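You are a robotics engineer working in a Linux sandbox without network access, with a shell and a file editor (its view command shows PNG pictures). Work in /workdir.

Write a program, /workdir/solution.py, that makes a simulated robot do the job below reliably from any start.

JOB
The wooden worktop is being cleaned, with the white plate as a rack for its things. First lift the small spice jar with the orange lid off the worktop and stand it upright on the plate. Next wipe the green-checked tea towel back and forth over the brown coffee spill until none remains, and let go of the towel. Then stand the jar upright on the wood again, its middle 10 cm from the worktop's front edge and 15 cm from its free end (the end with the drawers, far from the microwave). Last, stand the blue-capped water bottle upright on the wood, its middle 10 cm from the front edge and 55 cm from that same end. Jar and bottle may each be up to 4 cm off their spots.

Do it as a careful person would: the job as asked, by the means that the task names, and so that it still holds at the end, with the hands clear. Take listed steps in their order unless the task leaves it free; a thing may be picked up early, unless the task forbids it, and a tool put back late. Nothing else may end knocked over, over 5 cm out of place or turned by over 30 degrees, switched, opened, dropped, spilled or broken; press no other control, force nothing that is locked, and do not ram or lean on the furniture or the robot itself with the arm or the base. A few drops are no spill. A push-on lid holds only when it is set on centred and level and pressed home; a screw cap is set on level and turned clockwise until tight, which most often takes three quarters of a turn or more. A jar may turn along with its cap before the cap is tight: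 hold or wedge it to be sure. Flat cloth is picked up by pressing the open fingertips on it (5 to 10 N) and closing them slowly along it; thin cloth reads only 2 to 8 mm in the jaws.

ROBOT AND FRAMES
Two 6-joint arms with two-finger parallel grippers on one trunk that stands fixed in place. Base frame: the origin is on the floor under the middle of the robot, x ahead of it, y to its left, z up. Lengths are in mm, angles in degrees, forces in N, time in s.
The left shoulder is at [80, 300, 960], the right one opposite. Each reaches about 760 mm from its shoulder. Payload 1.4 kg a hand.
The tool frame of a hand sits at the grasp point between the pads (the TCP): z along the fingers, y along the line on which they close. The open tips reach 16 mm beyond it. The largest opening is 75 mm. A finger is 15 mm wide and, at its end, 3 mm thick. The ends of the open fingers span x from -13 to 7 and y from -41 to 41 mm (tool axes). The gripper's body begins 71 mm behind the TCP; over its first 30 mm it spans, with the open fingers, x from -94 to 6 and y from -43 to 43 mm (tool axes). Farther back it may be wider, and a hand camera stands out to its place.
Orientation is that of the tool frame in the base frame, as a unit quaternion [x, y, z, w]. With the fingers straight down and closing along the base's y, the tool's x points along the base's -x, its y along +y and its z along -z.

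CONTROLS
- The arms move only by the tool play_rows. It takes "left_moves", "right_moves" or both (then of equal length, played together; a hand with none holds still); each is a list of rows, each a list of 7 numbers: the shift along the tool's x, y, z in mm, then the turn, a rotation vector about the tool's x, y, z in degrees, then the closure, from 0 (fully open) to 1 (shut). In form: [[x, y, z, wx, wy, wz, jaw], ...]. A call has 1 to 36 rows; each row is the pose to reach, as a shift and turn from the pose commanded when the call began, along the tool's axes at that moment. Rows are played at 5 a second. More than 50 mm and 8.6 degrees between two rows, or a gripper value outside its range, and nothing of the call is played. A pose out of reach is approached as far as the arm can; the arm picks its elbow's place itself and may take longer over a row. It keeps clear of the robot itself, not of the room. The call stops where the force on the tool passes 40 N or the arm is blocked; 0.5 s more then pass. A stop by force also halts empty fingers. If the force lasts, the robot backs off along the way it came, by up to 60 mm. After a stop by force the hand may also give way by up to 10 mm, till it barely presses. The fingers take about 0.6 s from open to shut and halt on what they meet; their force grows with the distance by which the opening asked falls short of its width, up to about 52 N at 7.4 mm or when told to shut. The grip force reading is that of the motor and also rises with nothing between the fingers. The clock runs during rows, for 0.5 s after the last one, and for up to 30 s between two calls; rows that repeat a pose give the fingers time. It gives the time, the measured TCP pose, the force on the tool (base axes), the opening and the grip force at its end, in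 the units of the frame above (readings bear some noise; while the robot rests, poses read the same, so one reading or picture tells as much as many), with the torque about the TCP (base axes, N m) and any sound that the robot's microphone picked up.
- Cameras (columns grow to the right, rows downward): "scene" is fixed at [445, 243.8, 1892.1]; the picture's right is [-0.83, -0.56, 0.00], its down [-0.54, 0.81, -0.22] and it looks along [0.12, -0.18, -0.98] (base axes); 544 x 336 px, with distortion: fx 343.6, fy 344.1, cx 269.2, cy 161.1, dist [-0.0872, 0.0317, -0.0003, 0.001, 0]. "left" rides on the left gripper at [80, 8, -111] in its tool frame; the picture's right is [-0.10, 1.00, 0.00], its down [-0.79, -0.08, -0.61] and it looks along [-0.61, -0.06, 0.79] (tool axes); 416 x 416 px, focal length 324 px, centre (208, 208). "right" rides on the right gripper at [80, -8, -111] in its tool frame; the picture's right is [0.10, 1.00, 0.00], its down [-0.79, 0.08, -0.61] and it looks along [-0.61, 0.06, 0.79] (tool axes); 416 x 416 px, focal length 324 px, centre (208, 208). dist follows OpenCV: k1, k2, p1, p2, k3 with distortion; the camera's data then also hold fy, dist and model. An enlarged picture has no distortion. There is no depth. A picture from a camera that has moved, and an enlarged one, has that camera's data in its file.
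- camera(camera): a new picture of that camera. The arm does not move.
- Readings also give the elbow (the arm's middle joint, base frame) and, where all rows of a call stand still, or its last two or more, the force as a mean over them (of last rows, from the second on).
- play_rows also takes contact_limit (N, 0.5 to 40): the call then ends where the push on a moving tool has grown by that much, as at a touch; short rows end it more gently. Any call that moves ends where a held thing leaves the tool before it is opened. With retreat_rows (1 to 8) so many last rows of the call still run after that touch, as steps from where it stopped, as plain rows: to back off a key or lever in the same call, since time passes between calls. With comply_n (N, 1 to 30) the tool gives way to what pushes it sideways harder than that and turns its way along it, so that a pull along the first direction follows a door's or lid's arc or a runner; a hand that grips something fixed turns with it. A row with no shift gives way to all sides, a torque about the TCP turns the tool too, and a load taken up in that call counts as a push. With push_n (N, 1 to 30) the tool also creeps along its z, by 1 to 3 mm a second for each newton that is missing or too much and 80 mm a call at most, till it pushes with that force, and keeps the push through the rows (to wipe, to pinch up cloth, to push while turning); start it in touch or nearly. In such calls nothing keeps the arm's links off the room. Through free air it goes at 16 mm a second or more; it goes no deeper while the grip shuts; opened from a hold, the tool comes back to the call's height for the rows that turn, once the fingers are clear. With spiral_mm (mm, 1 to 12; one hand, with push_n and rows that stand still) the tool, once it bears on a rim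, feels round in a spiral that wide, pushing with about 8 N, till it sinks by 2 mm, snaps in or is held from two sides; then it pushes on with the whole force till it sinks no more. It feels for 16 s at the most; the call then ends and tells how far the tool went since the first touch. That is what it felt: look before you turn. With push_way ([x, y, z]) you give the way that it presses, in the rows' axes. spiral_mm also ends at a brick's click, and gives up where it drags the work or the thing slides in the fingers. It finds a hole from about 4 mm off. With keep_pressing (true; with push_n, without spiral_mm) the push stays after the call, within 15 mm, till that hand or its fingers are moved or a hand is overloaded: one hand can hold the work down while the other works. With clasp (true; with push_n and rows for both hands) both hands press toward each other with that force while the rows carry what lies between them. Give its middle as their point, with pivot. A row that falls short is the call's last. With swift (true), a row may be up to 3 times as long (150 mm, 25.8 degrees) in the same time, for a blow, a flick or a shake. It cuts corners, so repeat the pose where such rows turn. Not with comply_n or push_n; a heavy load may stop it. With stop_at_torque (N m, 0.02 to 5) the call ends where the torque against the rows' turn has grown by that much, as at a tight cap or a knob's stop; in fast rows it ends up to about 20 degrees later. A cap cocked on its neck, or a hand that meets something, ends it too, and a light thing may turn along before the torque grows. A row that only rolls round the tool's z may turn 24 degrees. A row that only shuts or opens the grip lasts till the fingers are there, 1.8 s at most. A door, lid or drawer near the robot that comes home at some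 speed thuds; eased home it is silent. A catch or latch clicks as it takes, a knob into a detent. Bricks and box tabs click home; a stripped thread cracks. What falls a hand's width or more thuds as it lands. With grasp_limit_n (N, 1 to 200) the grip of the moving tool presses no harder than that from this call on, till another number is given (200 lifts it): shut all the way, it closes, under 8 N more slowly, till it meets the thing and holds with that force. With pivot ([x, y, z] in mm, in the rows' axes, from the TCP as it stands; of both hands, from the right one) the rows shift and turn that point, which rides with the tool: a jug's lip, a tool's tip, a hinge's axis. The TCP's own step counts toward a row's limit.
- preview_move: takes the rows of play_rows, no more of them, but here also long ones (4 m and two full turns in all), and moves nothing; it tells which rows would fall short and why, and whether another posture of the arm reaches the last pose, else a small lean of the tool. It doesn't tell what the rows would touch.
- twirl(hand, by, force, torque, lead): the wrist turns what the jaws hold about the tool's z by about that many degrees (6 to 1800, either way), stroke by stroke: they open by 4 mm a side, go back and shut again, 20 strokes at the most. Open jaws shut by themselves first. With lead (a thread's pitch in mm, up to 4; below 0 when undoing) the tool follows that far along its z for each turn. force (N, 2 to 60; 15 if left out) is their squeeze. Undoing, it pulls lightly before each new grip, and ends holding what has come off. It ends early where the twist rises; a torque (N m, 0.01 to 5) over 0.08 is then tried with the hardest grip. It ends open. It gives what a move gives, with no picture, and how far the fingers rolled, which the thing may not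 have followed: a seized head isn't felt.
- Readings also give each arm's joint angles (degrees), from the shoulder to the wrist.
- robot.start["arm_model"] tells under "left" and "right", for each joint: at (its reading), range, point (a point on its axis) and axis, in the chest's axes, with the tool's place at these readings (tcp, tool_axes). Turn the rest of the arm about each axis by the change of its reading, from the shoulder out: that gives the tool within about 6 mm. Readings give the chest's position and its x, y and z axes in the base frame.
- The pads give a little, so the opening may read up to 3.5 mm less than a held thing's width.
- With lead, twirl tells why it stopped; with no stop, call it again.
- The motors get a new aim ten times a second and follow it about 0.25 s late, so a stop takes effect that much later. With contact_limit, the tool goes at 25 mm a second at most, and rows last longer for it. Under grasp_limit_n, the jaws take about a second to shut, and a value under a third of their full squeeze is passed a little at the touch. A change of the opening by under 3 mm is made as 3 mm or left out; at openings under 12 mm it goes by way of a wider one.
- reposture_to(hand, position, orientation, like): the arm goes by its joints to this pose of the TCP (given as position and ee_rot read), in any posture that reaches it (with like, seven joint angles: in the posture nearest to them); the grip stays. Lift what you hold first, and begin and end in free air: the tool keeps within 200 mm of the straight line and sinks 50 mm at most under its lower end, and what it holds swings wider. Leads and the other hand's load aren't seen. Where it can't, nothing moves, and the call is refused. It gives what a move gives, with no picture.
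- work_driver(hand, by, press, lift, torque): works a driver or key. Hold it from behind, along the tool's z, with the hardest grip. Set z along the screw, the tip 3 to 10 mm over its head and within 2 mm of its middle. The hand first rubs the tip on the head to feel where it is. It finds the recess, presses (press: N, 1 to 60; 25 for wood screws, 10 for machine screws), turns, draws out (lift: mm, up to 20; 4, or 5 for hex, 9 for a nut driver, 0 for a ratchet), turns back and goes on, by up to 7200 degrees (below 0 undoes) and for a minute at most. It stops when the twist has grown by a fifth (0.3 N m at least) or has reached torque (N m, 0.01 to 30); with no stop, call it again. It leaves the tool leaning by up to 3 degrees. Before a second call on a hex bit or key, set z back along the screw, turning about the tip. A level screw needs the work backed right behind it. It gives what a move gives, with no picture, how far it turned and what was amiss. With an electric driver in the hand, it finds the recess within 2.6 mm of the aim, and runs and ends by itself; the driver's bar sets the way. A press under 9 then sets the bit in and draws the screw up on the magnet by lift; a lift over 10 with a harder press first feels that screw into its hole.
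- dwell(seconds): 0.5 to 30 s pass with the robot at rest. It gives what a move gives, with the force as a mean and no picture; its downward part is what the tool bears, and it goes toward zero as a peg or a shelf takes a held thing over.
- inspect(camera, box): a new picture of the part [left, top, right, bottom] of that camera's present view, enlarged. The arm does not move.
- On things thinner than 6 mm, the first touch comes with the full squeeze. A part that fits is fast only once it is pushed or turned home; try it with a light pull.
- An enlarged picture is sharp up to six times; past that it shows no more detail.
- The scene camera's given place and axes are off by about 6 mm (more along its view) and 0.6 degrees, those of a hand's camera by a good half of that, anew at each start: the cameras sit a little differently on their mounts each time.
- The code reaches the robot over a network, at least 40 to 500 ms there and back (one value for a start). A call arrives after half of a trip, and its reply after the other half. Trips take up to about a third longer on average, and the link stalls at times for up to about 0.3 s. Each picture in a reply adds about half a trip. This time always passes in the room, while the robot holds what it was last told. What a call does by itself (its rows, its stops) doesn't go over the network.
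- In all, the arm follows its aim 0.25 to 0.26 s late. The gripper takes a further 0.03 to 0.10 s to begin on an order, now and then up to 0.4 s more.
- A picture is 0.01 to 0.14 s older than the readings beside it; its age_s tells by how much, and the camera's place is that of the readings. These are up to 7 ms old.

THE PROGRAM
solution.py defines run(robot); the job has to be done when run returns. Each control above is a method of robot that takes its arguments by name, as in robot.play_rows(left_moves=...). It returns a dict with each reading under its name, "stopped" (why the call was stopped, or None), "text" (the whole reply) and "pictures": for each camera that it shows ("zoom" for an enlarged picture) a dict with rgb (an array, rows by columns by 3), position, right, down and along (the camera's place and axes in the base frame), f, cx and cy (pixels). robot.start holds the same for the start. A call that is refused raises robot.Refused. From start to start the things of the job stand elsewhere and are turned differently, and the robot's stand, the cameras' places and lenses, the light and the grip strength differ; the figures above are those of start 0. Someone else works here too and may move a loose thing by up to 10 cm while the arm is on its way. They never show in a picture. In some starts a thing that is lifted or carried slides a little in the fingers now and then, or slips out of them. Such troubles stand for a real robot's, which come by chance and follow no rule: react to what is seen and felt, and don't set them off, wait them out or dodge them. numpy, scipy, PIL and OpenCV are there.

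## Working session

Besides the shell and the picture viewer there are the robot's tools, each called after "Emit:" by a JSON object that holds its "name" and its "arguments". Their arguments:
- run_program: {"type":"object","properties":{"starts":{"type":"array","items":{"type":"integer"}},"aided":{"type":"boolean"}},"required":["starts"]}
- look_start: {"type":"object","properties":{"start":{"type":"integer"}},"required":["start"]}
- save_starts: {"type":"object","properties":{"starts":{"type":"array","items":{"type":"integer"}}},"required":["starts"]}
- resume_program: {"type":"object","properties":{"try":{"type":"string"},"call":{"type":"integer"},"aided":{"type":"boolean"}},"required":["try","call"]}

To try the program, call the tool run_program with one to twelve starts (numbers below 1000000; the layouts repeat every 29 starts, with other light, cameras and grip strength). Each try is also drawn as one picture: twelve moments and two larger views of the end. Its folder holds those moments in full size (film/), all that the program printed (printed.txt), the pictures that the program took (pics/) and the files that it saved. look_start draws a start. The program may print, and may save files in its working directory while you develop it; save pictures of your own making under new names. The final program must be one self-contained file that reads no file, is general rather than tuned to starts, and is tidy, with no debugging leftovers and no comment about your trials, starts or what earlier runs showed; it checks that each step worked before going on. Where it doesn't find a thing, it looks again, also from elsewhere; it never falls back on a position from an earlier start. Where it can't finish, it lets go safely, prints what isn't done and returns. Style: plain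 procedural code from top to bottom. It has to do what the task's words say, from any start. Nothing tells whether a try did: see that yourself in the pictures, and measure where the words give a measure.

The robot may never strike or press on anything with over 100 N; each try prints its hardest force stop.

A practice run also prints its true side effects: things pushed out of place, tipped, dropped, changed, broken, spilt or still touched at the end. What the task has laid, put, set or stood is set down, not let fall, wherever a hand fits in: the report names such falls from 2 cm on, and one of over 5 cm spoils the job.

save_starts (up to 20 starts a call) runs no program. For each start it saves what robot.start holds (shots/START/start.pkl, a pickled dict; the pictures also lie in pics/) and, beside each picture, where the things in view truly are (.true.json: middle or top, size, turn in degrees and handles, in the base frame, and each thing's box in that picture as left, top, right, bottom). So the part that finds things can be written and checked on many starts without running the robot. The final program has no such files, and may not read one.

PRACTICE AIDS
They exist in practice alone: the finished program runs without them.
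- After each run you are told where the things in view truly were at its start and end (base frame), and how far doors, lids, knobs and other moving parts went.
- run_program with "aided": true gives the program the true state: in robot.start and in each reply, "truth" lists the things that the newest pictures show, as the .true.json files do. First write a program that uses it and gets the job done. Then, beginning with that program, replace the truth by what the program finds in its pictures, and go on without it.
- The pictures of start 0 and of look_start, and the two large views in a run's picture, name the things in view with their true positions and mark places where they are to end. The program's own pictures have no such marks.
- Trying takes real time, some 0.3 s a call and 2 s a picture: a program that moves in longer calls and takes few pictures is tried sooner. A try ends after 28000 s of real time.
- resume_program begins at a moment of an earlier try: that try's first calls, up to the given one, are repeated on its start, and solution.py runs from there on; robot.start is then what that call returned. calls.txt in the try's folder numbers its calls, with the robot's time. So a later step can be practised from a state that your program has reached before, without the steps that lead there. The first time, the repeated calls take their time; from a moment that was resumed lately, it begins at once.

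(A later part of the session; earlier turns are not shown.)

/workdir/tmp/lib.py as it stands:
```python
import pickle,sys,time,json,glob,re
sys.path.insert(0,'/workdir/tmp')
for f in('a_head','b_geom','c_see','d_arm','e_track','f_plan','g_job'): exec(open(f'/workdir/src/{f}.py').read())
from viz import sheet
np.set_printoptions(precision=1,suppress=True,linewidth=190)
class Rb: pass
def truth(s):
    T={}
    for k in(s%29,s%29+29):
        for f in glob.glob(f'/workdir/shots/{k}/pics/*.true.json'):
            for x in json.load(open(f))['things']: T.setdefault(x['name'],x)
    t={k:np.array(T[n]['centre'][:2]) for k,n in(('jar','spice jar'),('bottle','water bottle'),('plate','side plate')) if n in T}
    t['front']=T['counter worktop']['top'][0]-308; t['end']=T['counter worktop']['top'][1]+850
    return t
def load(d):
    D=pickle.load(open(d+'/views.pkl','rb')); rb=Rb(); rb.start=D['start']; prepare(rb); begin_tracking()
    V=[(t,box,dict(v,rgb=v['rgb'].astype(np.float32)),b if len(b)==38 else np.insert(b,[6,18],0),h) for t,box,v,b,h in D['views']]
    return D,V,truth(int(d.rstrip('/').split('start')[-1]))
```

```bash
cd /workdir && sed -n 760,1338p solution.py
```

```text
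def blocks(margin=0.0, without=None):
    """The standing things as cylinders: middle, radius and height."""
    return [(place(thing), thing["radius"] + margin, thing["height"] + margin) for thing in (PLATE, JAR, BOTTLE)
            if thing["name"] in state["known"] and thing is not without and thing is not state["held"]]


# ---------------------------------------------------------------- keeping clear

# The hand as spheres in the tool frame: x, y, z and radius.
HAND = np.array([[0, 38, 8, 7], [0, -38, 8, 7], [-15, 36, -25, 14], [-15, -36, -25, 14],
                 [-25, 35, -65, 26], [-25, -35, -65, 26], [-70, 30, -85, 28], [-70, -30, -85, 28],
                 [35, 0, -125, 25], [80, 0, -111, 22], [-44, 0, -140, 45], [-44, 0, -200, 45],
                 [-30, 0, -260, 45]], float)


def clearance(position, orientation, obstacles):
    """Least gap between the hand, with what it holds, and upright cylinders."""
    centres = position + HAND[:, :3] @ orientation.T
    gaps = [100.0]
    for middle, radius, height in obstacles:
        aside, above = np.linalg.norm(centres[:, :2] - middle, axis=1) - radius, centres[:, 2] - TOP - height
        apart = np.where((aside > 0) & (above > 0), np.hypot(aside, above), np.maximum(aside, above))
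        gaps.append((apart - HAND[:, 3]).min() * (1 if height > 60 else 4))
        if state["held"] and height > 60:
            gaps.append(np.linalg.norm(position[:2] - middle) - radius - state["held"]["radius"])
    return min(gaps)


def way_through(corners, start, goal):
    """Poses every 20 mm along the corners, turning evenly from orientation start to goal."""
    marks = np.r_[0, np.cumsum(np.linalg.norm(np.diff(corners, axis=0), axis=1) + 1e-6)]
    shares = np.linspace(0, 1, int(marks[-1] / 20) + 2)[1:]
    return [(np.array([np.interp(share * marks[-1], marks, column) for column in np.transpose(corners)]),
             start @ turn(share * turn_of(start.T @ goal))) for share in shares]


def route(hand, position, orientation, detours):
    """The shortest way to a pose, straight or by one of the detours, that keeps well clear of the things."""
    here, start = aim(hand)
    best, best_mark = None, -np.inf
    for detour in [np.zeros(3), *detours]:
        way = way_through([here, (here + position) / 2 + detour, position], start, orientation)
        too_near = np.maximum([35 - clearance(p, r, blocks()) for p, r in way], 0)
        mark = -too_near.max() - 0.15 * too_near.sum() - 0.05 * np.linalg.norm(detour)
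        if mark > best_mark and (best is None or reachable(hand, *way[len(way) // 2])):
            best, best_mark = way, mark
    return best


def travel(hand, position, orientation, jaw=None):
    """Take the empty hand to a pose, round or over the things."""
    back = -heading(bearing(hand, position))
    detours = [rise * UP + away * back for rise in (0, 60, 140) for away in (0, 80, 160)][1:]
    return move(hand, *route(hand, position, orientation, detours), speed=200, jaw=jaw)


# ---------------------------------------------------------------- looking round

# Poses from which the hand cameras overlook the worktop: x, y, z, yaw and pitch.
LOOKOUTS = dict(
    left=[(340, 300, 1140, 0, 28), (340, 420, 1150, 8, 30), (380, 380, 1170, -25, 38), (380, 150, 1170, -10, 38)],
    right=[(340, -300, 1140, 0, 28), (420, -260, 1160, 32, 38), (360, -170, 1150, 18, 32)])


def facing_toward(position, target):
    """Orientation in which the hand camera sees target below the fingertips."""
    way = target - position
    yaw = np.degrees(np.arctan2(way[1], way[0]))
    return facing(yaw, np.clip(np.degrees(np.arctan2(np.hypot(*way[:2]) + 135, 20 - way[2])) - 16, 36, 70))


def go_to_lookout(hand, number, target=None):
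    x, y, z, yaw, pitch = LOOKOUTS[hand][number]
    position = np.array([x, y, z], float)
    travel(hand, position, facing(yaw, pitch) if target is None else facing_toward(position, target))


def raise_hand(hand):
    """Bring the hand up from beside the worktop, drawing it back first."""
    position, orientation = pose(hand)
    yaw = bearing(hand, position)
    back = at(state[hand]["pivot"], 0) + heading(yaw) * min(265.0, np.linalg.norm(position[:2] - state[hand]["pivot"]))
    move(hand, (at(back, position[2]), orientation), (at(back, 1000), facing(yaw, 20)),
         (at(back, 1120), facing(yaw, 28)), jaw=0.0)


def agreed_spill(views, front):
    """The fullest sight of the spill that another picture bears out, or None."""
    pools = [pool for pool in (find_spill(view, front, blocks(12)) for view in views) if len(pool) > 150]
    borne_out = [pool for pool in pools
                 if sum(np.linalg.norm(pool.mean(0) - other.mean(0)) < 45 for other in pools) > 1]
    return max(borne_out, key=len, default=None)


def survey():
    """Find the things, the spill and the worktop's edges, and calibrate both arms on them."""
    look("scene")
    for hand in ("left", "right"):
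        raise_hand(hand)
    views = []
    for again in (False, True, True):
        for hand in ("left", "right"):
            for number in range(len(LOOKOUTS[hand])):
                aimed = (again or hand == "right") and number > 0 and "plate" in state["known"]
                go_to_lookout(hand, number, at(place(PLATE), TOP + 60) if aimed else None)
                for camera in ("scene", hand) if number == 0 else (hand,):
                    look(camera)
                    views.append(state["view"])
        seen = [corrected(view) for view in views]
        front = find_edge(seen, 0, 1, (-350, 400), blocks(12))
        end = front and find_edge(seen, 1, -1, (front + 20, front + 400), blocks(12))
        spill = agreed_spill(seen, front) if end else None
        if spill is not None and len(state["known"]) == 3:
            state.update(front=front, end=end, spill=spill)
            return
    raise Trouble("the plate, the jar, the bottle, the spill and the worktop's edges were not all found")


def sighted(hands, thing):
    """Whether new pictures show the thing standing, so that its place is well known.

    From straight above a fallen thing's lid looks much the same, so a hand's camera has to see it.
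    """
    look("scene")
    slots = SLOTS[thing["name"]]
    return sum(thing["name"] in look(hand) for hand in hands) > 0 and state["doubt"][slots, slots].sum() < 13 ** 2


def search(thing):
    """Look for the thing from one place after another until it is seen standing."""
    if sighted(("left", "right"), thing):
        return
    for forget in (False, True):
        if forget:
            state["known"].discard(thing["name"])
        for hand in ("left", "right"):
            for number in range(len(LOOKOUTS[hand]))[::-1]:
                go_to_lookout(hand, number, None if forget else at(place(thing), TOP + thing["mark_z"]))
                if sighted([hand], thing):
                    return
    raise Trouble(f"the {thing['name']} is not seen standing anywhere")


# ---------------------------------------------------------------- moving the jar and the bottle

LIFT = 39.0      # a thing is carried this high over the wood, which clears the plate's rim


def standoff(position, yaw, pitch, back):
    """The pose so far back, and a little up, on the way to position."""
    return position - back * heading(yaw) + 0.3 * back * UP, facing(yaw, pitch)


def shortfall(hand, position, yaw, pitch):
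    """How far short of a position the arm's reach ends, if it is still to lift there."""
    for short in range(0, 30, 2):
        if reachable(hand, position + 20 * UP - short * heading(yaw), facing(yaw, pitch)):
            return short
    return 30


def best_yaw(hand, thing, xy, grip_height, pitch):
    """The yaw in which the hand comes best to a thing standing at xy, and a mark for room and reach."""
    middle = at(xy, floor_at(xy) + grip_height)
    options = []
    for swing in (0, 12, -12, 25, -25, 40, -40):
        yaw = bearing(hand, xy) + swing
        short = shortfall(hand, middle, yaw, pitch)
        poses = [standoff(middle - short * heading(yaw), yaw, pitch, back) for back in (0, 60, 35, 110)]
        room = min(clearance(*one, blocks(without=thing)) for one in poses)
        if short < 0.7 * thing["radius"] and room > -15 and all(reachable(hand, *one) for one in poses[:2]):
            options.append((min(room, 20) - 0.1 * abs(swing) - 60 * short / thing["radius"], yaw))
        if room > 20 and (options or short == 30):
            break
    return max(options)[::-1] if options else (None, -np.inf)


def plan_grasp(thing, target):
    """Hand, yaw, pitch and grip height that suit both where the thing stands and its target."""
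    best, best_mark = None, -np.inf
    for hand in ("left", "right"):
        for rank, (pitch, grip_height) in enumerate(thing["grasps"]):
            yaw, mark = best_yaw(hand, thing, place(thing), grip_height, pitch)
            mark = min(mark, best_yaw(hand, thing, target, grip_height, pitch)[1]) - rank
            if mark > best_mark:
                best, best_mark = dict(hand=hand, yaw=yaw, pitch=pitch, grip_height=grip_height), mark
            if best_mark > 16:
                return best
    if best is None:
        raise Trouble(f"no hand can take the {thing['name']} to its place")
    return best


def grasp_pose(thing, grasp, back):
    """The pose so far back from gripping the thing, or from as near to its middle as the arm reaches."""
    middle = at(place(thing), floor_at(place(thing)) + grasp["grip_height"])
    yaw, pitch = grasp["yaw"], grasp["pitch"]
    return standoff(middle - shortfall(grasp["hand"], middle, yaw, pitch) * heading(yaw), yaw, pitch, back)


def draw_back(hand, distance):
    """Draw the open hand back and a little up, along the way its fingers point."""
    position, orientation = aim(hand)
    way = unit(at(orientation[:, 2], 0))
    move(hand, (position - distance * (way - 0.3 * UP), orientation), speed=70)


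def grip(hand, jaw, limit=None):
    """Open or shut the fingers where the hand stands, squeezing no harder than limit."""
    options = dict(grasp_limit_n=limit) if limit else {}
    play(hand, [state[hand]["command"]] * 4, np.r_[np.linspace(state[hand]["jaw"], jaw, 4)[1:], jaw], **options)


def foot_of(grasp):
    """Where the middle of the held thing's foot is."""
    position, orientation = pose(grasp["hand"])
    return position + orientation @ grasp["foot"]


def held_stripes(thing, grasp):
    position, orientation = pose(grasp["hand"])
    view = state["view"] = snap(grasp["hand"])
    return stripes_of(corrected(view), thing, position + orientation @ grasp["first_foot"], orientation @ grasp["axis"])


def pick_up(thing, grasp, patience):
    """Close in on the thing, looking at every step, and grip it; says whether it is held.

    Patience is how many of the last looks may have missed the thing.
    """
    hand, planned, last, missed = grasp["hand"], place(thing), thing["radius"] + 35, 0
    planned_short = np.linalg.norm(grasp_pose(thing, grasp, 0)[0][:2] - planned)
    travel(hand, *grasp_pose(thing, grasp, last + 115), jaw=0.0)
    for back in (last + 50, last, last, 0):
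        missed = 0 if thing["name"] in look(hand) or thing["name"] in look("scene") else missed + 1
        too_far = np.linalg.norm(grasp_pose(thing, grasp, 0)[0][:2] - place(thing)) > planned_short + 5
        if np.linalg.norm(place(thing) - planned) > 18 or missed > patience + (back > 0) or too_far:
            draw_back(hand, 0 if back > last else 50)
            return False
        arrived = move(hand, grasp_pose(thing, grasp, back), speed=70)
        if not arrived or (back <= last and not settle(hand, (4.0, 1.5, 4.0))):
            draw_back(hand, 70)
            return False
    grip(hand, 1.0, thing["squeeze"])
    if not -7 < state[hand]["width"] - thing["held_width"] < 9:
        grip(hand, 0.0)
        draw_back(hand, 110)
        return False
    position, orientation = pose(hand)
    foot = orientation.T @ (at(place(thing), floor_at(place(thing))) - position)
    grasp.update(foot=foot, first_foot=foot, axis=orientation.T @ UP, tilt=facing(grasp["yaw"], 0).T @ orientation)
    grasp["stripes"] = held_stripes(thing, grasp)
    state.update(held=thing, grasp=grasp)
    return True


def still_holds(hand):
    return state[hand]["width"] > 20 and state[hand]["squeeze"] > 12


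def follow_slide(thing, grasp):
    """See how far the held thing has slid down in the fingers, and move its foot with it."""
    slide = slide_between(grasp["stripes"], held_stripes(thing, grasp))
    slid = grasp["first_foot"] - slide * grasp["axis"]
    grasp["foot"] = min(grasp["foot"], slid, key=lambda foot: foot @ grasp["axis"])
    return np.linalg.norm(grasp["foot"] - grasp["first_foot"])


def on_rim(thing, xy):
    """Whether the thing's foot would meet the plate's rim there."""
    return PLATE_FLAT - thing["radius"] < np.linalg.norm(xy[:2] - place(PLATE)) < PLATE["radius"] + thing["radius"] + 3


def over_worktop(thing, xy):
    """Whether the thing's foot is well inside the worktop's edges there."""
    return min(xy[0] - state["front"], state["end"] - xy[1]) > thing["radius"] + 15


def carry(thing, grasp, target_of):
    """Lift the held thing and bring it over its target; says whether it got there.

    It goes in short legs, never out past the worktop's edges. Before each, the hand makes up for what the thing
    has slid in the fingers, and the other things are looked at again. A long slide ends it over level ground.
    """
    hand = grasp["hand"]
    detours = [reach * heading(angle) for reach in (40, 80, 130) for angle in range(0, 360, 45)]
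    for _ in range(20):
        position, orientation = aim(hand)
        level = TOP + LIFT - (orientation @ grasp["foot"])[2]
        if position[2] < level - 4 or pose(hand)[0][2] < level - 8:
            going = (move(hand, (at(position, level), orientation), speed=25, push=thing["weight"] * UP)
                     and settle(hand, (10.0, 10.0, 4.0), tries=4))
        else:
            track_rim(state["view"])
            look("scene")
            target = target_of()
            yaw = best_yaw(hand, thing, target, grasp["grip_height"], grasp["pitch"])[0]
            orientation = orientation if yaw is None else facing(yaw, 0) @ grasp["tilt"]
            goal = at(target - (orientation @ grasp["foot"])[:2], level)
            if np.linalg.norm(goal - position) < 6:
                return settle(hand, (4.0, 3.0, 7.0), tries=4)
            inside = [detour for detour in detours if over_worktop(thing, (position + goal) / 2 + detour)]
            way = route(hand, goal, orientation, inside)
            going = move(hand, *(way if len(way) < 6 else way[:4]), speed=50)
        if not going or not still_holds(hand):
            return False
        if follow_slide(thing, grasp) > 18 and not on_rim(thing, foot_of(grasp)):
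            return False
    return False


def bring(thing, grasp, target_of):
    """Carry the thing to its target; should it slip onto the plate's rim, to level ground near by."""
    ends = [place(thing), target_of()]
    for _ in range(3):
        if carry(thing, grasp, target_of) or not still_holds(grasp["hand"]):
            return
        foot = foot_of(grasp)
        rests_on = TOP + PLATE["height"] - 5 if on_rim(thing, foot) else floor_at(foot)
        grasp["foot"] = grasp["foot"] - max(foot[2] - rests_on, 0) * grasp["axis"]
        if not on_rim(thing, foot):
            return
        nearer = min(ends, key=lambda end: np.linalg.norm(end - foot[:2]))
        target_of = lambda: nearer


def set_down():
    """Lower what is held step by step until it sinks no more, let go, and draw the hand back.

    The joints may stick for a step, so well above the ground it takes two stalls in a row.
    """
    thing, grasp = state["held"], state["grasp"]
    hand, stalls = grasp["hand"], 0
    for number in range(16):
        foot, (position, orientation) = foot_of(grasp), aim(hand)
        height = foot[2] - floor_at(foot)
        step = np.clip(height - 6, 5, 12)
        if not still_holds(hand) or not move(hand, (position - step * UP, orientation), speed=25):
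            break
        stalls = stalls + 1 if number > 0 and foot[2] - foot_of(grasp)[2] < 0.35 * step else 0
        if stalls > (height > 12):
            break
    move(hand, (at(aim(hand)[0], pose(hand)[0][2] - 1), aim(hand)[1]), speed=25, push=-0.5 * UP)
    set_place(thing, foot_of(grasp), 20.0)
    grip(hand, 0.0)
    state["held"] = None
    draw_back(hand, thing["radius"] + 85)


def stand(thing, target_of, tolerance):
    """Stand the thing upright at target_of(), and see that it stands there."""
    failures = 0
    for _ in range(9):
        search(thing)
        if np.linalg.norm(place(thing) - target_of()) < tolerance:
            return
        grasp = plan_grasp(thing, target_of())
        if grasp["hand"] == "left":
            go_to_lookout("right", -1, at(place(PLATE), TOP + 60))
        else:
            go_to_lookout("left", 0)
        if pick_up(thing, grasp, failures):
            bring(thing, grasp, target_of)
            set_down()
            failures = 0
        else:
            failures += 1
    raise Trouble(f"the {thing['name']} could not be brought to its place")


def rack_spot():
    """A place on the plate's floor beside the bottle."""
    away = place(PLATE) - place(BOTTLE)
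    way = unit(away + 5 * unit(state["left"]["pivot"] - place(PLATE)))
    return place(PLATE) + way * np.clip(73 - np.linalg.norm(away), 0, 50)


def spot(thing, from_front, from_end):
    """A place on the wood, shifted a little should the plate stand too close."""
    xy = np.array([state["front"] + from_front, state["end"] - from_end])
    away = xy - place(PLATE)
    return xy + unit(away) * np.clip(PLATE["radius"] + thing["radius"] + 10 - np.linalg.norm(away), 0, 25)


def jar_spot():
    return spot(JAR, 100, 150)


def bottle_spot():
    return spot(BOTTLE, 100, 550)


# ---------------------------------------------------------------- wiping

PRESS = 7.0
LEANS = [(42, 0), (46, 20), (50, 45), (53, 60)]     # pitch and roll: the more the hand leans, the farther it reaches


def cloth_pose(xy, lean=LEANS[0], rise=0.0):
    """Pose of the right hand with its fingertips on the cloth at xy."""
    orientation = facing(bearing("right", xy), *lean)
    return at(xy, TOP + 5 + rise) - 16 * orientation[:, 2], orientation


def lean_for(places):
    """The least lean with which the right hand reaches all the places."""
    return next((lean for lean in LEANS if all(reachable("right", *cloth_pose(xy, lean)) for xy in places)), LEANS[-1])


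def pinch_point():
    """Look for a place well inside the towel, near its front left corner; None if the towel is not seen."""
    for camera in ("right", "scene"):
        places, cloth = find_towel(corrected(snap(camera)), state["front"], blocks(10))
        depth = 3.0 * ndimage.distance_transform_edt(np.pad(cloth, 1))[1:-1, 1:-1]
        if depth.max() >= 25:
            inside = places[depth >= min(48.0, 0.8 * depth.max())][:, :2]
            too_far = np.maximum(np.linalg.norm(inside - state["right"]["pivot"], axis=1) - 625, 0)
            return inside[np.argmax(inside[:, 1] - 1.5 * inside[:, 0] - 10 * too_far)]
    return None


def take_towel():
    """Press the open fingertips on the towel and close them along it."""
    for attempt in range(8):
        go_to_lookout("right", attempt % len(LOOKOUTS["right"]))
        point = pinch_point()
        for _ in range(3):
            if point is None:
                break
            yaw = bearing("right", point)
            travel("right", at(point, TOP + 150) - 130 * heading(yaw), facing(yaw, 30), jaw=0.0)
            planned, point = point, pinch_point()
            if point is not None and np.linalg.norm(point - planned) < 35:
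                break
        if point is None:
            continue
        move("right", cloth_pose(point, rise=35))
        move("right", cloth_pose(point), speed=50)
        move("right", cloth_pose(point), push=-PRESS * UP)
        play("right", [state["right"]["command"]] * 12, np.r_[np.linspace(0.1, 1, 10), 1, 1])
        state["towel_held"] = True
        if state["right"]["width"] > 1.5:
            return
        release_towel()
    raise Trouble("the towel could not be picked up")


def release_towel():
    """Stop pressing, open the fingers and lift the hand off the towel."""
    position, orientation = aim("right")
    move("right", (position + 4 * UP, orientation), push=np.zeros(3))
    grip("right", 0.0)
    state["towel_held"] = False
    yaw = bearing("right", position)
    move("right", (position + 50 * UP - 15 * heading(yaw), orientation),
         (position + 130 * UP - 130 * heading(yaw), facing(yaw, 30)))


def rub(corners, lean=LEANS[0]):
    """Slide the pinched towel from corner to corner, pressing on it; says whether it stayed in the fingers."""
    for corner in corners:
        position, orientation = cloth_pose(corner, lean)
        side = np.sign(position[1] - aim("right")[0][1])
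        move("right", (position, orientation), speed=110, push=[0, side * state["drag"], -PRESS])
        state["drag"] = np.clip(state["drag"] + 0.05 * side * (aim("right")[0] - pose("right")[0])[1], 1, 6)
        if state["right"]["width"] < 1.0:
            release_towel()
            return False
    return True


def wipe_lanes(stains):
    """Rub back and forth over the stains in lanes; says whether the towel stayed in the fingers."""
    low, high = stains.min(0), stains.max(0)
    lanes = np.maximum(np.linspace(low[0], high[0], int((high[0] - low[0]) / 14) + 2), state["front"] + 25)
    ends = [(x, stains[abs(stains[:, 0] - x) < 25 + abs(stains[:, 0] - x).min(), 1].max() + 20) for x in lanes]
    strokes = [corner for end in ends + ends[::-1] for corner in ((end[0], low[1] - 55), end)]
    return rub(strokes + strokes[:1], lean_for(ends))


def stains_left():
    """Places round the spill where coffee shows, or where it was and the wood cannot be seen."""
    spill = state["spill"]
    low, high = np.maximum(spill.min(0) - (45, 90), (state["front"] + 12, -np.inf)), spill.max(0) + 45
    corners = np.array([at([x, y], TOP) for x in (low[0], high[0]) for y in (low[1], high[1])])
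    hidden, found = np.ones(len(spill), bool), [np.zeros((0, 2))]
    for camera in ("left", "scene"):
        view = corrected(snap(camera))
        pixels = np.clip(project(view, corners), 0, view["rgb"].shape[1::-1])
        if np.ptp(pixels, axis=0).min() > 20:
            view = corrected(snap(camera, [int(v) for v in (*pixels.min(0), *pixels.max(0))]))
            places, free, stains = find_stains(view, low, high, blocks(25))
            hidden &= ~free[tuple(np.clip(spill - low, 0, None).astype(int).T)]
            found.append(places[stains])
    return np.vstack(found + [spill[hidden]] * int(hidden.mean() > 0.1))


def towel_gap(xy):
    """How far the nearest bit of towel that is seen lies from xy."""
    gaps = [300.0]
    for camera in ("left", "scene"):
        places, cloth = find_towel(corrected(snap(camera)), state["front"], blocks(10))
        gaps.extend(np.linalg.norm(places[cloth][:, :2] - xy, axis=1))
    return min(gaps)


def wipe():
    """Wipe until no coffee shows, and leave the towel beside the spill's place, clear of the bottle's spot."""
    stains = state["spill"]
    yaw = bearing("left", stains.mean(0)) + 5
    travel("left", at(stains.mean(0), 1180) - 290 * heading(yaw), facing(yaw, 34))
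    aside = np.array([state["front"] + 135, stains[:, 1].min() - 250])
    for _ in range(10):
        if not state["towel_held"]:
            take_towel()
        if (len(stains) and not wipe_lanes(stains)) or not rub([aside]):
            continue
        stains = stains_left()
        if len(stains):
            continue
        if rub([aside + (0, np.clip(towel_gap(bottle_spot()) - 110, -60, 130))]):
            release_towel()
        go_to_lookout("right", 0)
        if towel_gap(bottle_spot()) > BOTTLE["radius"] + 15:
            return
    raise Trouble("the wood was not seen clean" if len(stains) else "the towel could not be laid aside")


# ---------------------------------------------------------------- the job

def rack_jar():
    stand(JAR, rack_spot, 20)


def return_jar():
    stand(JAR, jar_spot, 18)


def place_bottle():
    stand(BOTTLE, bottle_spot, 18)


def check_places():
    """Look at jar and bottle once more, and put back one that has left its spot."""
    go_to_lookout("left", 2)
    stand(JAR, jar_spot, 25)
    stand(BOTTLE, bottle_spot, 25)


def clear_hands():
    """Set down or let go of whatever is held, and take both hands away from the worktop."""
    if state["held"]:
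        set_down()
    if state["towel_held"]:
        release_towel()
    for hand in ("left", "right"):
        go_to_lookout(hand, 0)


def run(robot):
    prepare(robot)
    begin_tracking()
    state.update(towel_held=False, drag=3.3)
    steps = [(survey, "finding the things"),
             (rack_jar, "standing the jar on the plate"),
             (wipe, "wiping up the coffee"),
             (return_jar, "standing the jar on its spot"),
             (place_bottle, "standing the bottle on its spot"),
             (check_places, "checking that jar and bottle are on their spots")]
    for number, (step, _) in enumerate(steps):
        try:
            step()
        except (Trouble, robot.Refused) as trouble:
            print(f"Stopped, as {trouble}. Not done:", "; ".join(words for _, words in steps[number:]))
            break
    try:
        clear_hands()
    except robot.Refused as refusal:
        print("Not done: taking the hands away:", refusal)
```

Emit:
{"name": "run_program", "arguments": {"starts": [132,133,134,135,136,137,138,139,141,142,144,148], "aided": false}}

```text
start 132: the program ran to its end; ended at 363 s after 203 calls; force stops 0; side effects: none; picture: runs/027_start132/film.png
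truly, at the start (base frame, mm): spice jar middle [607.0, 148.0, 960.0], turned -175.0 degrees; side plate middle [745.0, 60.0, 920.0], turned 0.0 degrees; tea towel middle [710.0, -334.0, 913.0], its own corners [[569.0, -436.0, 911.0], [575.0, -434.0, 913.0], [575.0, -434.0, 915.0], [571.0, -427.0, 917.0]], 26% lying open; counter worktop top [838.0, -420.0, 910.0], turned -90.0 degrees; water bottle middle [770.0, 40.0, 1023.0], turned 0.0 degrees; lid middle [607.0, 148.0, 1004.0], turned -175.0 degrees; top counter drawer middle [774.0, 78.0, 778.0], slid to 0.0 (shut 0.0, open 475.0)
truly, at the end (base frame, mm): spice jar middle [632.0, 277.0, 960.0], turned -162.0 degrees; side plate middle [745.0, 60.0, 920.0], turned 0.0 degrees; tea towel middle [711.0, -379.0, 918.0], its own corners [[687.0, -539.0, 911.0], [691.0, -534.0, 913.0], [689.0, -536.0, 915.0], [680.0, -534.0, 917.0]], 19% lying open; counter worktop top [838.0, -420.0, 910.0], turned -90.0 degrees; water bottle middle [632.0, -122.0, 1016.0], turned -17.0 degrees; lid middle [632.0, 277.0, 1004.0], turned -162.0 degrees; lid middle [632.0, -122.0, 1120.0], turned -17.0 degrees
truly, parts that move: top counter drawer slides from 0 (shut) to 475 (open) mm: 0 at the start, 0 to 0 on the way, 0 at the end; microwave door turns from 0 (shut) to 100 (open) degrees: 0 at the start, 0 to 0 on the way, 0 at the end; left counter cupboard door turns from 0 (shut) to 94 (open) degrees: 0 at the start, 0 to 0 on the way, 0 at the end; second counter drawer slides from 0 (shut) to 475 (open) mm: 0 at the start, 0 to 0 on the way, 0 at the end

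start 133: the program ran to its end; ended at 359 s after 206 calls; force stops 0; side effects: none; picture: runs/027_start133/film.png
truly, at the start (base frame, mm): spice jar middle [553.0, 300.0, 960.0], turned 10.0 degrees; side plate middle [712.0, 160.0, 920.0], turned 0.0 degrees; tea towel middle [710.0, -234.0, 913.0], its own corners [[569.0, -336.0, 911.0], [575.0, -334.0, 913.0], [575.0, -334.0, 915.0], [571.0, -327.0, 917.0]], 26% lying open; counter worktop top [838.0, -320.0, 910.0], turned -90.0 degrees; water bottle middle [737.0, 140.0, 1023.0], turned 0.0 degrees; lid middle [553.0, 300.0, 1004.0], turned 10.0 degrees; top counter drawer middle [774.0, 178.0, 778.0], slid to 0.0 (shut 0.0, open 475.0); left counter cupboard door middle [577.0, -404.0, 510.0], turned to 0.0 degrees (shut 0.0, open 94.0); lid middle [737.0, 140.0, 1126.0], turned 0.0 degrees
truly, at the end (base frame, mm): spice jar middle [629.0, 382.0, 960.0], turned 20.0 degrees; side plate middle [712.0, 160.0, 920.0], turned 0.0 degrees; tea towel middle [713.0, -289.0, 919.0], its own corners [[631.0, -423.0, 911.0], [636.0, -420.0, 913.0], [628.0, -418.0, 915.0], [622.0, -408.0, 916.0]], 20% lying open; counter worktop top [838.0, -320.0, 910.0], turned -90.0 degrees; water bottle middle [629.0, -20.0, 1016.0], turned -16.0 degrees; lid middle [629.0, 382.0, 1004.0], turned 20.0 degrees; lid middle [629.0, -20.0, 1120.0], turned -16.0 degrees
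truly, parts that move: top counter drawer slides from 0 (shut) to 475 (open) mm: 0 at the start, 0 to 0 on the way, 0 at the end; left counter cupboard door turns from 0 (shut) to 94 (open) degrees: 0 at the start, 0 to 0 on the way, 0 at the end; second counter drawer slides from 0 (shut) to 475 (open) mm: 0 at the start, 0 to 0 on the way, 0 at the end; microwave door turns from 0 (shut) to 100 (open) degrees: 0 at the start, 0 to 0 on the way, 0 at the end

start 134: the program ran to its end; ended at 344 s after 244 calls; force stops 0; side effects: none; picture: runs/027_start134/film.png
truly, at the start (base frame, mm): spice jar middle [623.0, 214.0, 960.0], turned -54.0 degrees; side plate middle [656.0, 60.0, 920.0], turned 0.0 degrees; tea towel middle [660.0, -334.0, 913.0], its own corners [[519.0, -436.0, 911.0], [525.0, -434.0, 913.0], [525.0, -434.0, 915.0], [521.0, -427.0, 917.0]], 26% lying open; counter worktop top [788.0, -420.0, 910.0], turned -90.0 degrees; water bottle middle [681.0, 40.0, 1023.0], turned 0.0 degrees; lid middle [623.0, 214.0, 1004.0], turned -54.0 degrees; top counter drawer middle [724.0, 78.0, 778.0], slid to 0.0 (shut 0.0, open 475.0); left counter cupboard door middle [527.0, -504.0, 510.0], turned to 0.0 degrees (shut 0.0, open 94.0)
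truly, at the end (base frame, mm): spice jar middle [581.0, 279.0, 960.0], turned -49.0 degrees; side plate middle [656.0, 60.0, 920.0], turned 0.0 degrees; tea towel middle [652.0, -377.0, 919.0], its own corners [[647.0, -536.0, 911.0], [648.0, -530.0, 913.0], [662.0, -527.0, 914.0], [655.0, -527.0, 915.0]], 18% lying open; counter worktop top [788.0, -420.0, 910.0], turned -90.0 degrees; water bottle middle [577.0, -119.0, 1016.0], turned -21.0 degrees; lid middle [581.0, 279.0, 1004.0], turned -49.0 degrees; lid middle [577.0, -119.0, 1120.0], turned -21.0 degrees
truly, parts that move: top counter drawer slides from 0 (shut) to 475 (open) mm: 0 at the start, 0 to 0 on the way, 0 at the end; left counter cupboard door turns from 0 (shut) to 94 (open) degrees: 0 at the start, 0 to 0 on the way, 0 at the end; second counter drawer slides from 0 (shut) to 475 (open) mm: 0 at the start, 0 to 0 on the way, 0 at the end; microwave door turns from 0 (shut) to 100 (open) degrees: 0 at the start, 0 to 0 on the way, 0 at the end

start 135: the program ran to its end; ended at 340 s after 209 calls; force stops 0; side effects: none; picture: runs/027_start135/film.png
truly, at the start (base frame, mm): spice jar middle [582.0, 248.0, 960.0], turned -2.0 degrees; side plate middle [713.0, 110.0, 920.0], turned 0.0 degrees; tea towel middle [710.0, -284.0, 913.0], its own corners [[569.0, -386.0, 911.0], [575.0, -384.0, 913.0], [575.0, -384.0, 915.0], [571.0, -377.0, 917.0]], 26% lying open; counter worktop top [838.0, -370.0, 910.0], turned -90.0 degrees; water bottle middle [738.0, 90.0, 1023.0], turned 0.0 degrees; lid middle [582.0, 248.0, 1004.0], turned -2.0 degrees; top counter drawer middle [774.0, 128.0, 778.0], slid to 0.0 (shut 0.0, open 475.0); left counter cupboard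 door middle [577.0, -454.0, 510.0], turned to 0.0 degrees (shut 0.0, open 94.0)
truly, at the end (base frame, mm): spice jar middle [630.0, 331.0, 960.0], turned 7.0 degrees; side plate middle [713.0, 110.0, 920.0], turned 0.0 degrees; tea towel middle [714.0, -336.0, 918.0], its own corners [[671.0, -493.0, 911.0], [675.0, -488.0, 913.0], [672.0, -489.0, 915.0], [663.0, -484.0, 917.0]], 19% lying open; counter worktop top [838.0, -370.0, 910.0], turned -90.0 degrees; water bottle middle [626.0, -73.0, 1016.0], turned -16.0 degrees; lid middle [630.0, 331.0, 1004.0], turned 7.0 degrees; lid middle [626.0, -73.0, 1120.0], turned -16.0 degrees
truly, parts that move: top counter drawer slides from 0 (shut) to 475 (open) mm: 0 at the start, 0 to 0 on the way, 0 at the end; left counter cupboard door turns from 0 (shut) to 94 (open) degrees: 0 at the start, 0 to 0 on the way, 0 at the end; second counter drawer slides from 0 (shut) to 475 (open) mm: 0 at the start, 0 to 0 on the way, 0 at the end; microwave door turns from 0 (shut) to 100 (open) degrees: 0 at the start, 0 to 0 on the way, 0 at the end

start 136: the program ran to its end; ended at 314 s after 212 calls; force stops 0; side effects: none; picture: runs/027_start136/film.png
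truly, at the start (base frame, mm): spice jar middle [524.0, 310.0, 960.0], turned 7.0 degrees; side plate middle [731.0, 160.0, 920.0], turned 0.0 degrees; tea towel middle [660.0, -234.0, 913.0], its own corners [[519.0, -336.0, 911.0], [525.0, -334.0, 913.0], [525.0, -334.0, 915.0], [521.0, -327.0, 917.0]], 26% lying open; counter worktop top [788.0, -320.0, 910.0], turned -90.0 degrees; water bottle middle [756.0, 140.0, 1023.0], turned 0.0 degrees; lid middle [524.0, 310.0, 1004.0], turned 7.0 degrees; left counter cupboard door middle [527.0, -404.0, 510.0], turned to 0.0 degrees (shut 0.0, open 94.0)
truly, at the end (base frame, mm): spice jar middle [582.0, 379.0, 960.0], turned 16.0 degrees; side plate middle [731.0, 160.0, 920.0], turned 0.0 degrees; tea towel middle [659.0, -289.0, 918.0], its own corners [[637.0, -449.0, 911.0], [632.0, -444.0, 913.0], [632.0, -446.0, 915.0], [622.0, -443.0, 917.0]], 20% lying open; counter worktop top [788.0, -320.0, 910.0], turned -90.0 degrees; water bottle middle [584.0, -23.0, 1016.0], turned -18.0 degrees; lid middle [582.0, 379.0, 1004.0], turned 16.0 degrees; lid middle [584.0, -23.0, 1120.0], turned -18.0 degrees
truly, parts that move: left counter cupboard door turns from 0 (shut) to 94 (open) degrees: 0 at the start, 0 to 0 on the way, 0 at the end; top counter drawer slides from 0 (shut) to 475 (open) mm: 0 at the start, 0 to 0 on the way, 0 at the end; second counter drawer slides from 0 (shut) to 475 (open) mm: 0 at the start, 0 to 0 on the way, 0 at the end; microwave door turns from 0 (shut) to 100 (open) degrees: 0 at the start, 0 to 0 on the way, 0 at the end

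start 137: the program ran to its end; ended at 340 s after 213 calls; force stops 0; side effects: none; picture: runs/027_start137/film.png
truly, at the start (base frame, mm): spice jar middle [688.0, 259.0, 960.0], turned -84.0 degrees; side plate middle [712.0, 110.0, 920.0], turned 0.0 degrees; tea towel middle [710.0, -284.0, 913.0], its own corners [[569.0, -386.0, 911.0], [575.0, -384.0, 913.0], [575.0, -384.0, 915.0], [571.0, -377.0, 917.0]], 26% lying open; counter worktop top [838.0, -370.0, 910.0], turned -90.0 degrees; water bottle middle [737.0, 90.0, 1023.0], turned 0.0 degrees; lid middle [688.0, 259.0, 1004.0], turned -84.0 degrees; top counter drawer middle [774.0, 128.0, 778.0], slid to 0.0 (shut 0.0, open 475.0); left counter cupboard door middle [577.0, -454.0, 510.0], turned to 0.0 degrees (shut 0.0, open 94.0)
truly, at the end (base frame, mm): spice jar middle [631.0, 326.0, 960.0], turned -77.0 degrees; side plate middle [712.0, 110.0, 920.0], turned 0.0 degrees; tea towel middle [714.0, -339.0, 918.0], its own corners [[663.0, -494.0, 911.0], [668.0, -491.0, 913.0], [663.0, -492.0, 915.0], [656.0, -488.0, 917.0]], 19% lying open; counter worktop top [838.0, -370.0, 910.0], turned -90.0 degrees; water bottle middle [625.0, -73.0, 1016.0], turned -17.0 degrees; lid middle [631.0, 326.0, 1004.0], turned -77.0 degrees; lid middle [625.0, -73.0, 1120.0], turned -17.0 degrees
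truly, parts that move: top counter drawer slides from 0 (shut) to 475 (open) mm: 0 at the start, 0 to 0 on the way, 0 at the end; left counter cupboard door turns from 0 (shut) to 94 (open) degrees: 0 at the start, 0 to 0 on the way, 0 at the end; second counter drawer slides from 0 (shut) to 475 (open) mm: 0 at the start, 0 to 0 on the way, 0 at the end; microwave door turns from 0 (shut) to 100 (open) degrees: 0 at the start, 0 to 0 on the way, 0 at the end

start 138: the program ran to its end; ended at 284 s after 206 calls; force stops 0; side effects: none; picture: runs/027_start138/film.png
truly, at the start (base frame, mm): spice jar middle [550.0, 194.0, 960.0], turned 179.0 degrees; side plate middle [716.0, 110.0, 920.0], turned 0.0 degrees; tea towel middle [660.0, -284.0, 913.0], its own corners [[519.0, -386.0, 911.0], [525.0, -384.0, 913.0], [525.0, -384.0, 915.0], [521.0, -377.0, 917.0]], 26% lying open; counter worktop top [788.0, -370.0, 910.0], turned -90.0 degrees; water bottle middle [741.0, 90.0, 1023.0], turned 0.0 degrees; lid middle [550.0, 194.0, 1004.0], turned 179.0 degrees; top counter drawer middle [724.0, 128.0, 778.0], slid to 0.0 (shut 0.0, open 475.0); left counter cupboard door middle [527.0, -454.0, 510.0], turned to 0.0 degrees (shut 0.0, open 94.0); second counter drawer middle [724.0, 128.0, 634.0], slid to 0.0 (shut 0.0, open 475.0)
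truly, at the end (base frame, mm): spice jar middle [582.0, 331.0, 960.0], turned -157.0 degrees; side plate middle [716.0, 110.0, 920.0], turned 0.0 degrees; tea towel middle [662.0, -327.0, 919.0], its own corners [[643.0, -487.0, 911.0], [638.0, -479.0, 913.0], [632.0, -481.0, 915.0], [623.0, -478.0, 917.0]], 19% lying open; counter worktop top [788.0, -370.0, 910.0], turned -90.0 degrees; water bottle middle [580.0, -70.0, 1016.0], turned -19.0 degrees; lid middle [582.0, 331.0, 1004.0], turned -157.0 degrees; lid middle [580.0, -70.0, 1120.0], turned -19.0 degrees
truly, parts that move: top counter drawer slides from 0 (shut) to 475 (open) mm: 0 at the start, 0 to 0 on the way, 0 at the end; left counter cupboard door turns from 0 (shut) to 94 (open) degrees: 0 at the start, 0 to 0 on the way, 0 at the end; second counter drawer slides from 0 (shut) to 475 (open) mm: 0 at the start, 0 to 0 on the way, 0 at the end; microwave door turns from 0 (shut) to 100 (open) degrees: 0 at the start, 0 to 0 on the way, 0 at the end

start 139: the program ran to its end; ended at 309 s after 205 calls; force stops 0; side effects: none; picture: runs/027_start139/film.png
truly, at the start (base frame, mm): spice jar middle [646.0, 204.0, 960.0], turned -3.0 degrees; side plate middle [643.0, 60.0, 920.0], turned 0.0 degrees; tea towel middle [660.0, -334.0, 913.0], its own corners [[519.0, -436.0, 911.0], [525.0, -434.0, 913.0], [525.0, -434.0, 915.0], [521.0, -427.0, 917.0]], 26% lying open; counter worktop top [788.0, -420.0, 910.0], turned -90.0 degrees; water bottle middle [668.0, 40.0, 1023.0], turned 0.0 degrees; lid middle [646.0, 204.0, 1004.0], turned -3.0 degrees; top counter drawer middle [724.0, 78.0, 778.0], slid to 0.0 (shut 0.0, open 475.0); left counter cupboard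 door middle [527.0, -504.0, 510.0], turned to 0.0 degrees (shut 0.0, open 94.0); lid middle [668.0, 40.0, 1126.0], turned 0.0 degrees
truly, at the end (base frame, mm): spice jar middle [583.0, 280.0, 960.0], turned 5.0 degrees; side plate middle [643.0, 60.0, 920.0], turned 0.0 degrees; tea towel middle [656.0, -375.0, 918.0], its own corners [[660.0, -536.0, 911.0], [658.0, -528.0, 913.0], [655.0, -532.0, 915.0], [649.0, -534.0, 917.0]], 19% lying open; counter worktop top [788.0, -420.0, 910.0], turned -90.0 degrees; water bottle middle [575.0, -123.0, 1016.0], turned -17.0 degrees; lid middle [583.0, 280.0, 1004.0], turned 5.0 degrees; lid middle [575.0, -123.0, 1120.0], turned -17.0 degrees
truly, parts that move: top counter drawer slides from 0 (shut) to 475 (open) mm: 0 at the start, 0 to 0 on the way, 0 at the end; left counter cupboard door turns from 0 (shut) to 94 (open) degrees: 0 at the start, 0 to 0 on the way, 0 at the end; microwave door turns from 0 (shut) to 100 (open) degrees: 0 at the start, 0 to 0 on the way, 0 at the end; second counter drawer slides from 0 (shut) to 475 (open) mm: 0 at the start, 0 to 0 on the way, 0 at the end

start 141: the program ran to its end; ended at 386 s after 207 calls; force stops 0; side effects: none; picture: runs/027_start141/film.png
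truly, at the start (base frame, mm): spice jar middle [598.0, 300.0, 960.0], turned 100.0 degrees; side plate middle [768.0, 160.0, 920.0], turned 0.0 degrees; tea towel middle [710.0, -234.0, 913.0], its own corners [[569.0, -336.0, 911.0], [575.0, -334.0, 913.0], [575.0, -334.0, 915.0], [571.0, -327.0, 917.0]], 26% lying open; counter worktop top [838.0, -320.0, 910.0], turned -90.0 degrees; water bottle middle [793.0, 140.0, 1023.0], turned 0.0 degrees; lid middle [598.0, 300.0, 1004.0], turned 100.0 degrees; top counter drawer middle [774.0, 178.0, 778.0], slid to 0.0 (shut 0.0, open 475.0); left counter cupboard door middle [577.0, -404.0, 510.0], turned to 0.0 degrees (shut 0.0, open 94.0)
truly, at the end (base frame, mm): spice jar middle [630.0, 381.0, 960.0], turned 110.0 degrees; side plate middle [768.0, 160.0, 920.0], turned 0.0 degrees; tea towel middle [714.0, -286.0, 918.0], its own corners [[654.0, -435.0, 911.0], [651.0, -427.0, 913.0], [645.0, -428.0, 915.0], [636.0, -419.0, 917.0]], 20% lying open; counter worktop top [838.0, -320.0, 910.0], turned -90.0 degrees; water bottle middle [632.0, -25.0, 1016.0], turned -17.0 degrees; lid middle [630.0, 381.0, 1004.0], turned 110.0 degrees; lid middle [632.0, -25.0, 1120.0], turned -17.0 degrees
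truly, parts that move: top counter drawer slides from 0 (shut) to 475 (open) mm: 0 at the start, 0 to 0 on the way, 0 at the end; left counter cupboard door turns from 0 (shut) to 94 (open) degrees: 0 at the start, 0 to 0 on the way, 0 at the end; second counter drawer slides from 0 (shut) to 475 (open) mm: 0 at the start, 0 to 0 on the way, 0 at the end; microwave door turns from 0 (shut) to 100 (open) degrees: 0 at the start, 0 to 0 on the way, 0 at the end

start 142: the program ran to its end; ended at 341 s after 206 calls; force stops 0; side effects: none; picture: runs/027_start142/film.png
truly, at the start (base frame, mm): spice jar middle [598.0, 312.0, 960.0], turned 15.0 degrees; side plate middle [630.0, 160.0, 920.0], turned 0.0 degrees; tea towel middle [660.0, -234.0, 913.0], its own corners [[519.0, -336.0, 911.0], [525.0, -334.0, 913.0], [525.0, -334.0, 915.0], [521.0, -327.0, 917.0]], 26% lying open; counter worktop top [788.0, -320.0, 910.0], turned -90.0 degrees; water bottle middle [655.0, 140.0, 1023.0], turned 0.0 degrees; lid middle [598.0, 312.0, 1004.0], turned 15.0 degrees; top counter drawer middle [724.0, 178.0, 778.0], slid to 0.0 (shut 0.0, open 475.0); lid middle [655.0, 140.0, 1126.0], turned 0.0 degrees; left counter cupboard door middle [527.0, -404.0, 510.0], turned to 0.0 degrees (shut 0.0, open 94.0); second counter drawer middle [724.0, 178.0, 634.0], slid to 0.0 (shut 0.0, open 475.0)
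truly, at the end (base frame, mm): spice jar middle [584.0, 378.0, 960.0], turned 31.0 degrees; side plate middle [630.0, 160.0, 920.0], turned 0.0 degrees; tea towel middle [671.0, -287.0, 918.0], its own corners [[615.0, -442.0, 911.0], [615.0, -436.0, 913.0], [614.0, -439.0, 915.0], [605.0, -434.0, 917.0]], 21% lying open; counter worktop top [788.0, -320.0, 910.0], turned -90.0 degrees; water bottle middle [580.0, -26.0, 1016.0], turned -17.0 degrees; lid middle [584.0, 378.0, 1004.0], turned 31.0 degrees; lid middle [580.0, -26.0, 1120.0], turned -17.0 degrees
truly, parts that move: top counter drawer slides from 0 (shut) to 475 (open) mm: 0 at the start, 0 to 0 on the way, 0 at the end; left counter cupboard door turns from 0 (shut) to 94 (open) degrees: 0 at the start, 0 to 0 on the way, 0 at the end; second counter drawer slides from 0 (shut) to 475 (open) mm: 0 at the start, 0 to 0 on the way, 0 at the end; microwave door turns from 0 (shut) to 100 (open) degrees: 0 at the start, 0 to 0 on the way, 0 at the end

start 144: the program ran to its end; ended at 303 s after 202 calls; force stops 0; side effects: none; picture: runs/027_start144/film.png
truly, at the start (base frame, mm): spice jar middle [569.0, 207.0, 960.0], turned -139.0 degrees; side plate middle [561.0, 60.0, 920.0], turned 0.0 degrees; tea towel middle [660.0, -334.0, 913.0], its own corners [[519.0, -436.0, 911.0], [525.0, -434.0, 913.0], [525.0, -434.0, 915.0], [521.0, -427.0, 917.0]], 26% lying open; counter worktop top [788.0, -420.0, 910.0], turned -90.0 degrees; water bottle middle [586.0, 40.0, 1023.0], turned 0.0 degrees; lid middle [569.0, 207.0, 1004.0], turned -139.0 degrees; lid middle [586.0, 40.0, 1126.0], turned 0.0 degrees; top counter drawer middle [724.0, 78.0, 778.0],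 slid to 0.0 (shut 0.0, open 475.0); left counter cupboard door middle [527.0, -504.0, 510.0], turned to 0.0 degrees (shut 0.0, open 94.0)
truly, at the end (base frame, mm): spice jar middle [581.0, 282.0, 960.0], turned -132.0 degrees; side plate middle [561.0, 60.0, 920.0], turned 0.0 degrees; tea towel middle [672.0, -371.0, 918.0], its own corners [[613.0, -524.0, 911.0], [616.0, -519.0, 913.0], [620.0, -521.0, 915.0], [611.0, -517.0, 917.0]], 20% lying open; counter worktop top [788.0, -420.0, 910.0], turned -90.0 degrees; water bottle middle [579.0, -120.0, 1016.0], turned -13.0 degrees; lid middle [581.0, 282.0, 1004.0], turned -132.0 degrees; lid middle [579.0, -120.0, 1120.0], turned -13.0 degrees
truly, parts that move: top counter drawer slides from 0 (shut) to 475 (open) mm: 0 at the start, 0 to 0 on the way, 0 at the end; left counter cupboard door turns from 0 (shut) to 94 (open) degrees: 0 at the start, 0 to 0 on the way, 0 at the end; second counter drawer slides from 0 (shut) to 475 (open) mm: 0 at the start, 0 to 0 on the way, 0 at the end; microwave door turns from 0 (shut) to 100 (open) degrees: 0 at the start, 0 to 0 on the way, 0 at the end

start 148: the program ran to its end; ended at 319 s after 229 calls; force stops 0; side effects: none; picture: runs/027_start148/film.png
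truly, at the start (base frame, mm): spice jar middle [553.0, 180.0, 960.0], turned -97.0 degrees; side plate middle [690.0, 110.0, 920.0], turned 0.0 degrees; tea towel middle [660.0, -284.0, 913.0], its own corners [[519.0, -386.0, 911.0], [525.0, -384.0, 913.0], [525.0, -384.0, 915.0], [521.0, -377.0, 917.0]], 26% lying open; counter worktop top [788.0, -370.0, 910.0], turned -90.0 degrees; water bottle middle [715.0, 90.0, 1023.0], turned 0.0 degrees; lid middle [553.0, 180.0, 1004.0], turned -97.0 degrees; top counter drawer middle [724.0, 128.0, 778.0], slid to 0.0 (shut 0.0, open 475.0); left counter cupboard door middle [527.0, -454.0, 510.0], turned to 0.0 degrees (shut 0.0, open 94.0); second counter drawer middle [724.0, 128.0, 634.0], slid to 0.0 (shut 0.0, open 475.0)
truly, at the end (base frame, mm): spice jar middle [580.0, 327.0, 960.0], turned -79.0 degrees; side plate middle [690.0, 110.0, 920.0], turned 0.0 degrees; tea towel middle [669.0, -333.0, 917.0], its own corners [[634.0, -492.0, 911.0], [637.0, -485.0, 913.0], [636.0, -489.0, 915.0], [627.0, -486.0, 917.0]], 20% lying open; counter worktop top [788.0, -370.0, 910.0], turned -90.0 degrees; water bottle middle [578.0, -75.0, 1016.0], turned -18.0 degrees; lid middle [580.0, 327.0, 1004.0], turned -79.0 degrees; lid middle [578.0, -75.0, 1120.0], turned -18.0 degrees
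truly, parts that move: top counter drawer slides from 0 (shut) to 475 (open) mm: 0 at the start, 0 to 0 on the way, 0 at the end; left counter cupboard door turns from 0 (shut) to 94 (open) degrees: 0 at the start, 0 to 0 on the way, 0 at the end; second counter drawer slides from 0 (shut) to 475 (open) mm: 0 at the start, 0 to 0 on the way, 0 at the end; microwave door turns from 0 (shut) to 100 (open) degrees: 0 at the start, 0 to 0 on the way, 0 at the end
```

```bash
cd /workdir && cat tmp/goal.py tmp/lastzoom.py; python3 - <<'E'
import numpy as np
rows="""132 838 -420 632 277 632 -122
133 838 -320 629 382 629 -20
134 788 -420 581 279 577 -119
135 838 -370 630 331 626 -73
136 788 -320 582 379 584 -23
137 838 -370 631 326 625 -73
138 788 -370 582 331 580 -70
139 788 -420 583 280 575 -123
141 838 -320 630 381 632 -25
142 788 -320 584 378 580 -26
144 788 -420 581 282 579 -120
148 788 -370 580 327 578 -75"""
for r in rows.split("\n"):
    s,tx,ty,jx,jy,bx,by=map(float,r.split())
    f,e=tx-308,ty+850
    print(int(s), "jar %.1f"%np.hypot(jx-f-100,jy-e+150), "bottle %.1f"%np.hypot(bx-f-100,by-e+550))
E
for d in runs/027_*; do echo "== $d"; cat $d/printed.txt | head -5; done; python3 tmp/lastzoom.py 027; ls runs/027_start134; head -12 runs/027_start134/calls.txt
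```

```text
import sys,re
# usage: goal.py "start jx jy bx by" ...
exec(open('tmp/lib.py').read())
for a in sys.argv[1:]:
    s,jx,jy,bx,by=map(float,a.split()); T=truth(int(s))
    print(int(s),'jar %.0f bottle %.0f'%(np.hypot(jx-T['front']-100,jy-T['end']+150),np.hypot(bx-T['front']-100,by-T['end']+550)),end='; ')
import sys,glob,cv2,numpy as np
sys.path.insert(0,'tmp')
from viz import sheet
ims=[]
for d in sorted(sum((glob.glob(f'runs/{r}_*') for r in sys.argv[1:]),[])):
    fs=sorted(glob.glob(d+'/pics/*zoom*.png'))[-2:]
    two=np.vstack([cv2.resize(cv2.imread(f),(200,130)) for f in fs]); cv2.putText(two,d.split('start')[-1],(2,14),0,.5,(0,0,255),1); ims.append(two)
sheet(ims,'tmp/v.png',7)
132 jar 3.6 bottle 2.8
133 jar 2.2 bottle 1.0
134 jar 1.4 bottle 3.2
135 jar 1.0 bottle 5.0
136 jar 2.2 bottle 5.0
137 jar 4.1 bottle 5.8
138 jar 2.2 bottle 0.0
139 jar 3.0 bottle 5.8
141 jar 1.0 bottle 5.4
142 jar 4.5 bottle 6.0
144 jar 2.2 bottle 1.0
148 jar 3.0 bottle 5.4
== runs/027_start132
== runs/027_start133
== runs/027_start134
== runs/027_start135
== runs/027_start136
== runs/027_start137
== runs/027_start138
== runs/027_start139
== runs/027_start141
== runs/027_start142
== runs/027_start144
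== runs/027_start148
calls.txt
film
film.png
pics
printed.txt
solution.py
1 0.1 s camera
2 3.6 s play_rows
3 6.9 s play_rows
4 8.2 s play_rows
5 8.3 s camera
6 8.6 s camera
7 10.7 s play_rows
8 10.8 s camera
9 13.3 s play_rows
10 13.4 s camera
11 15.9 s play_rows
12 16.1 s camera
```

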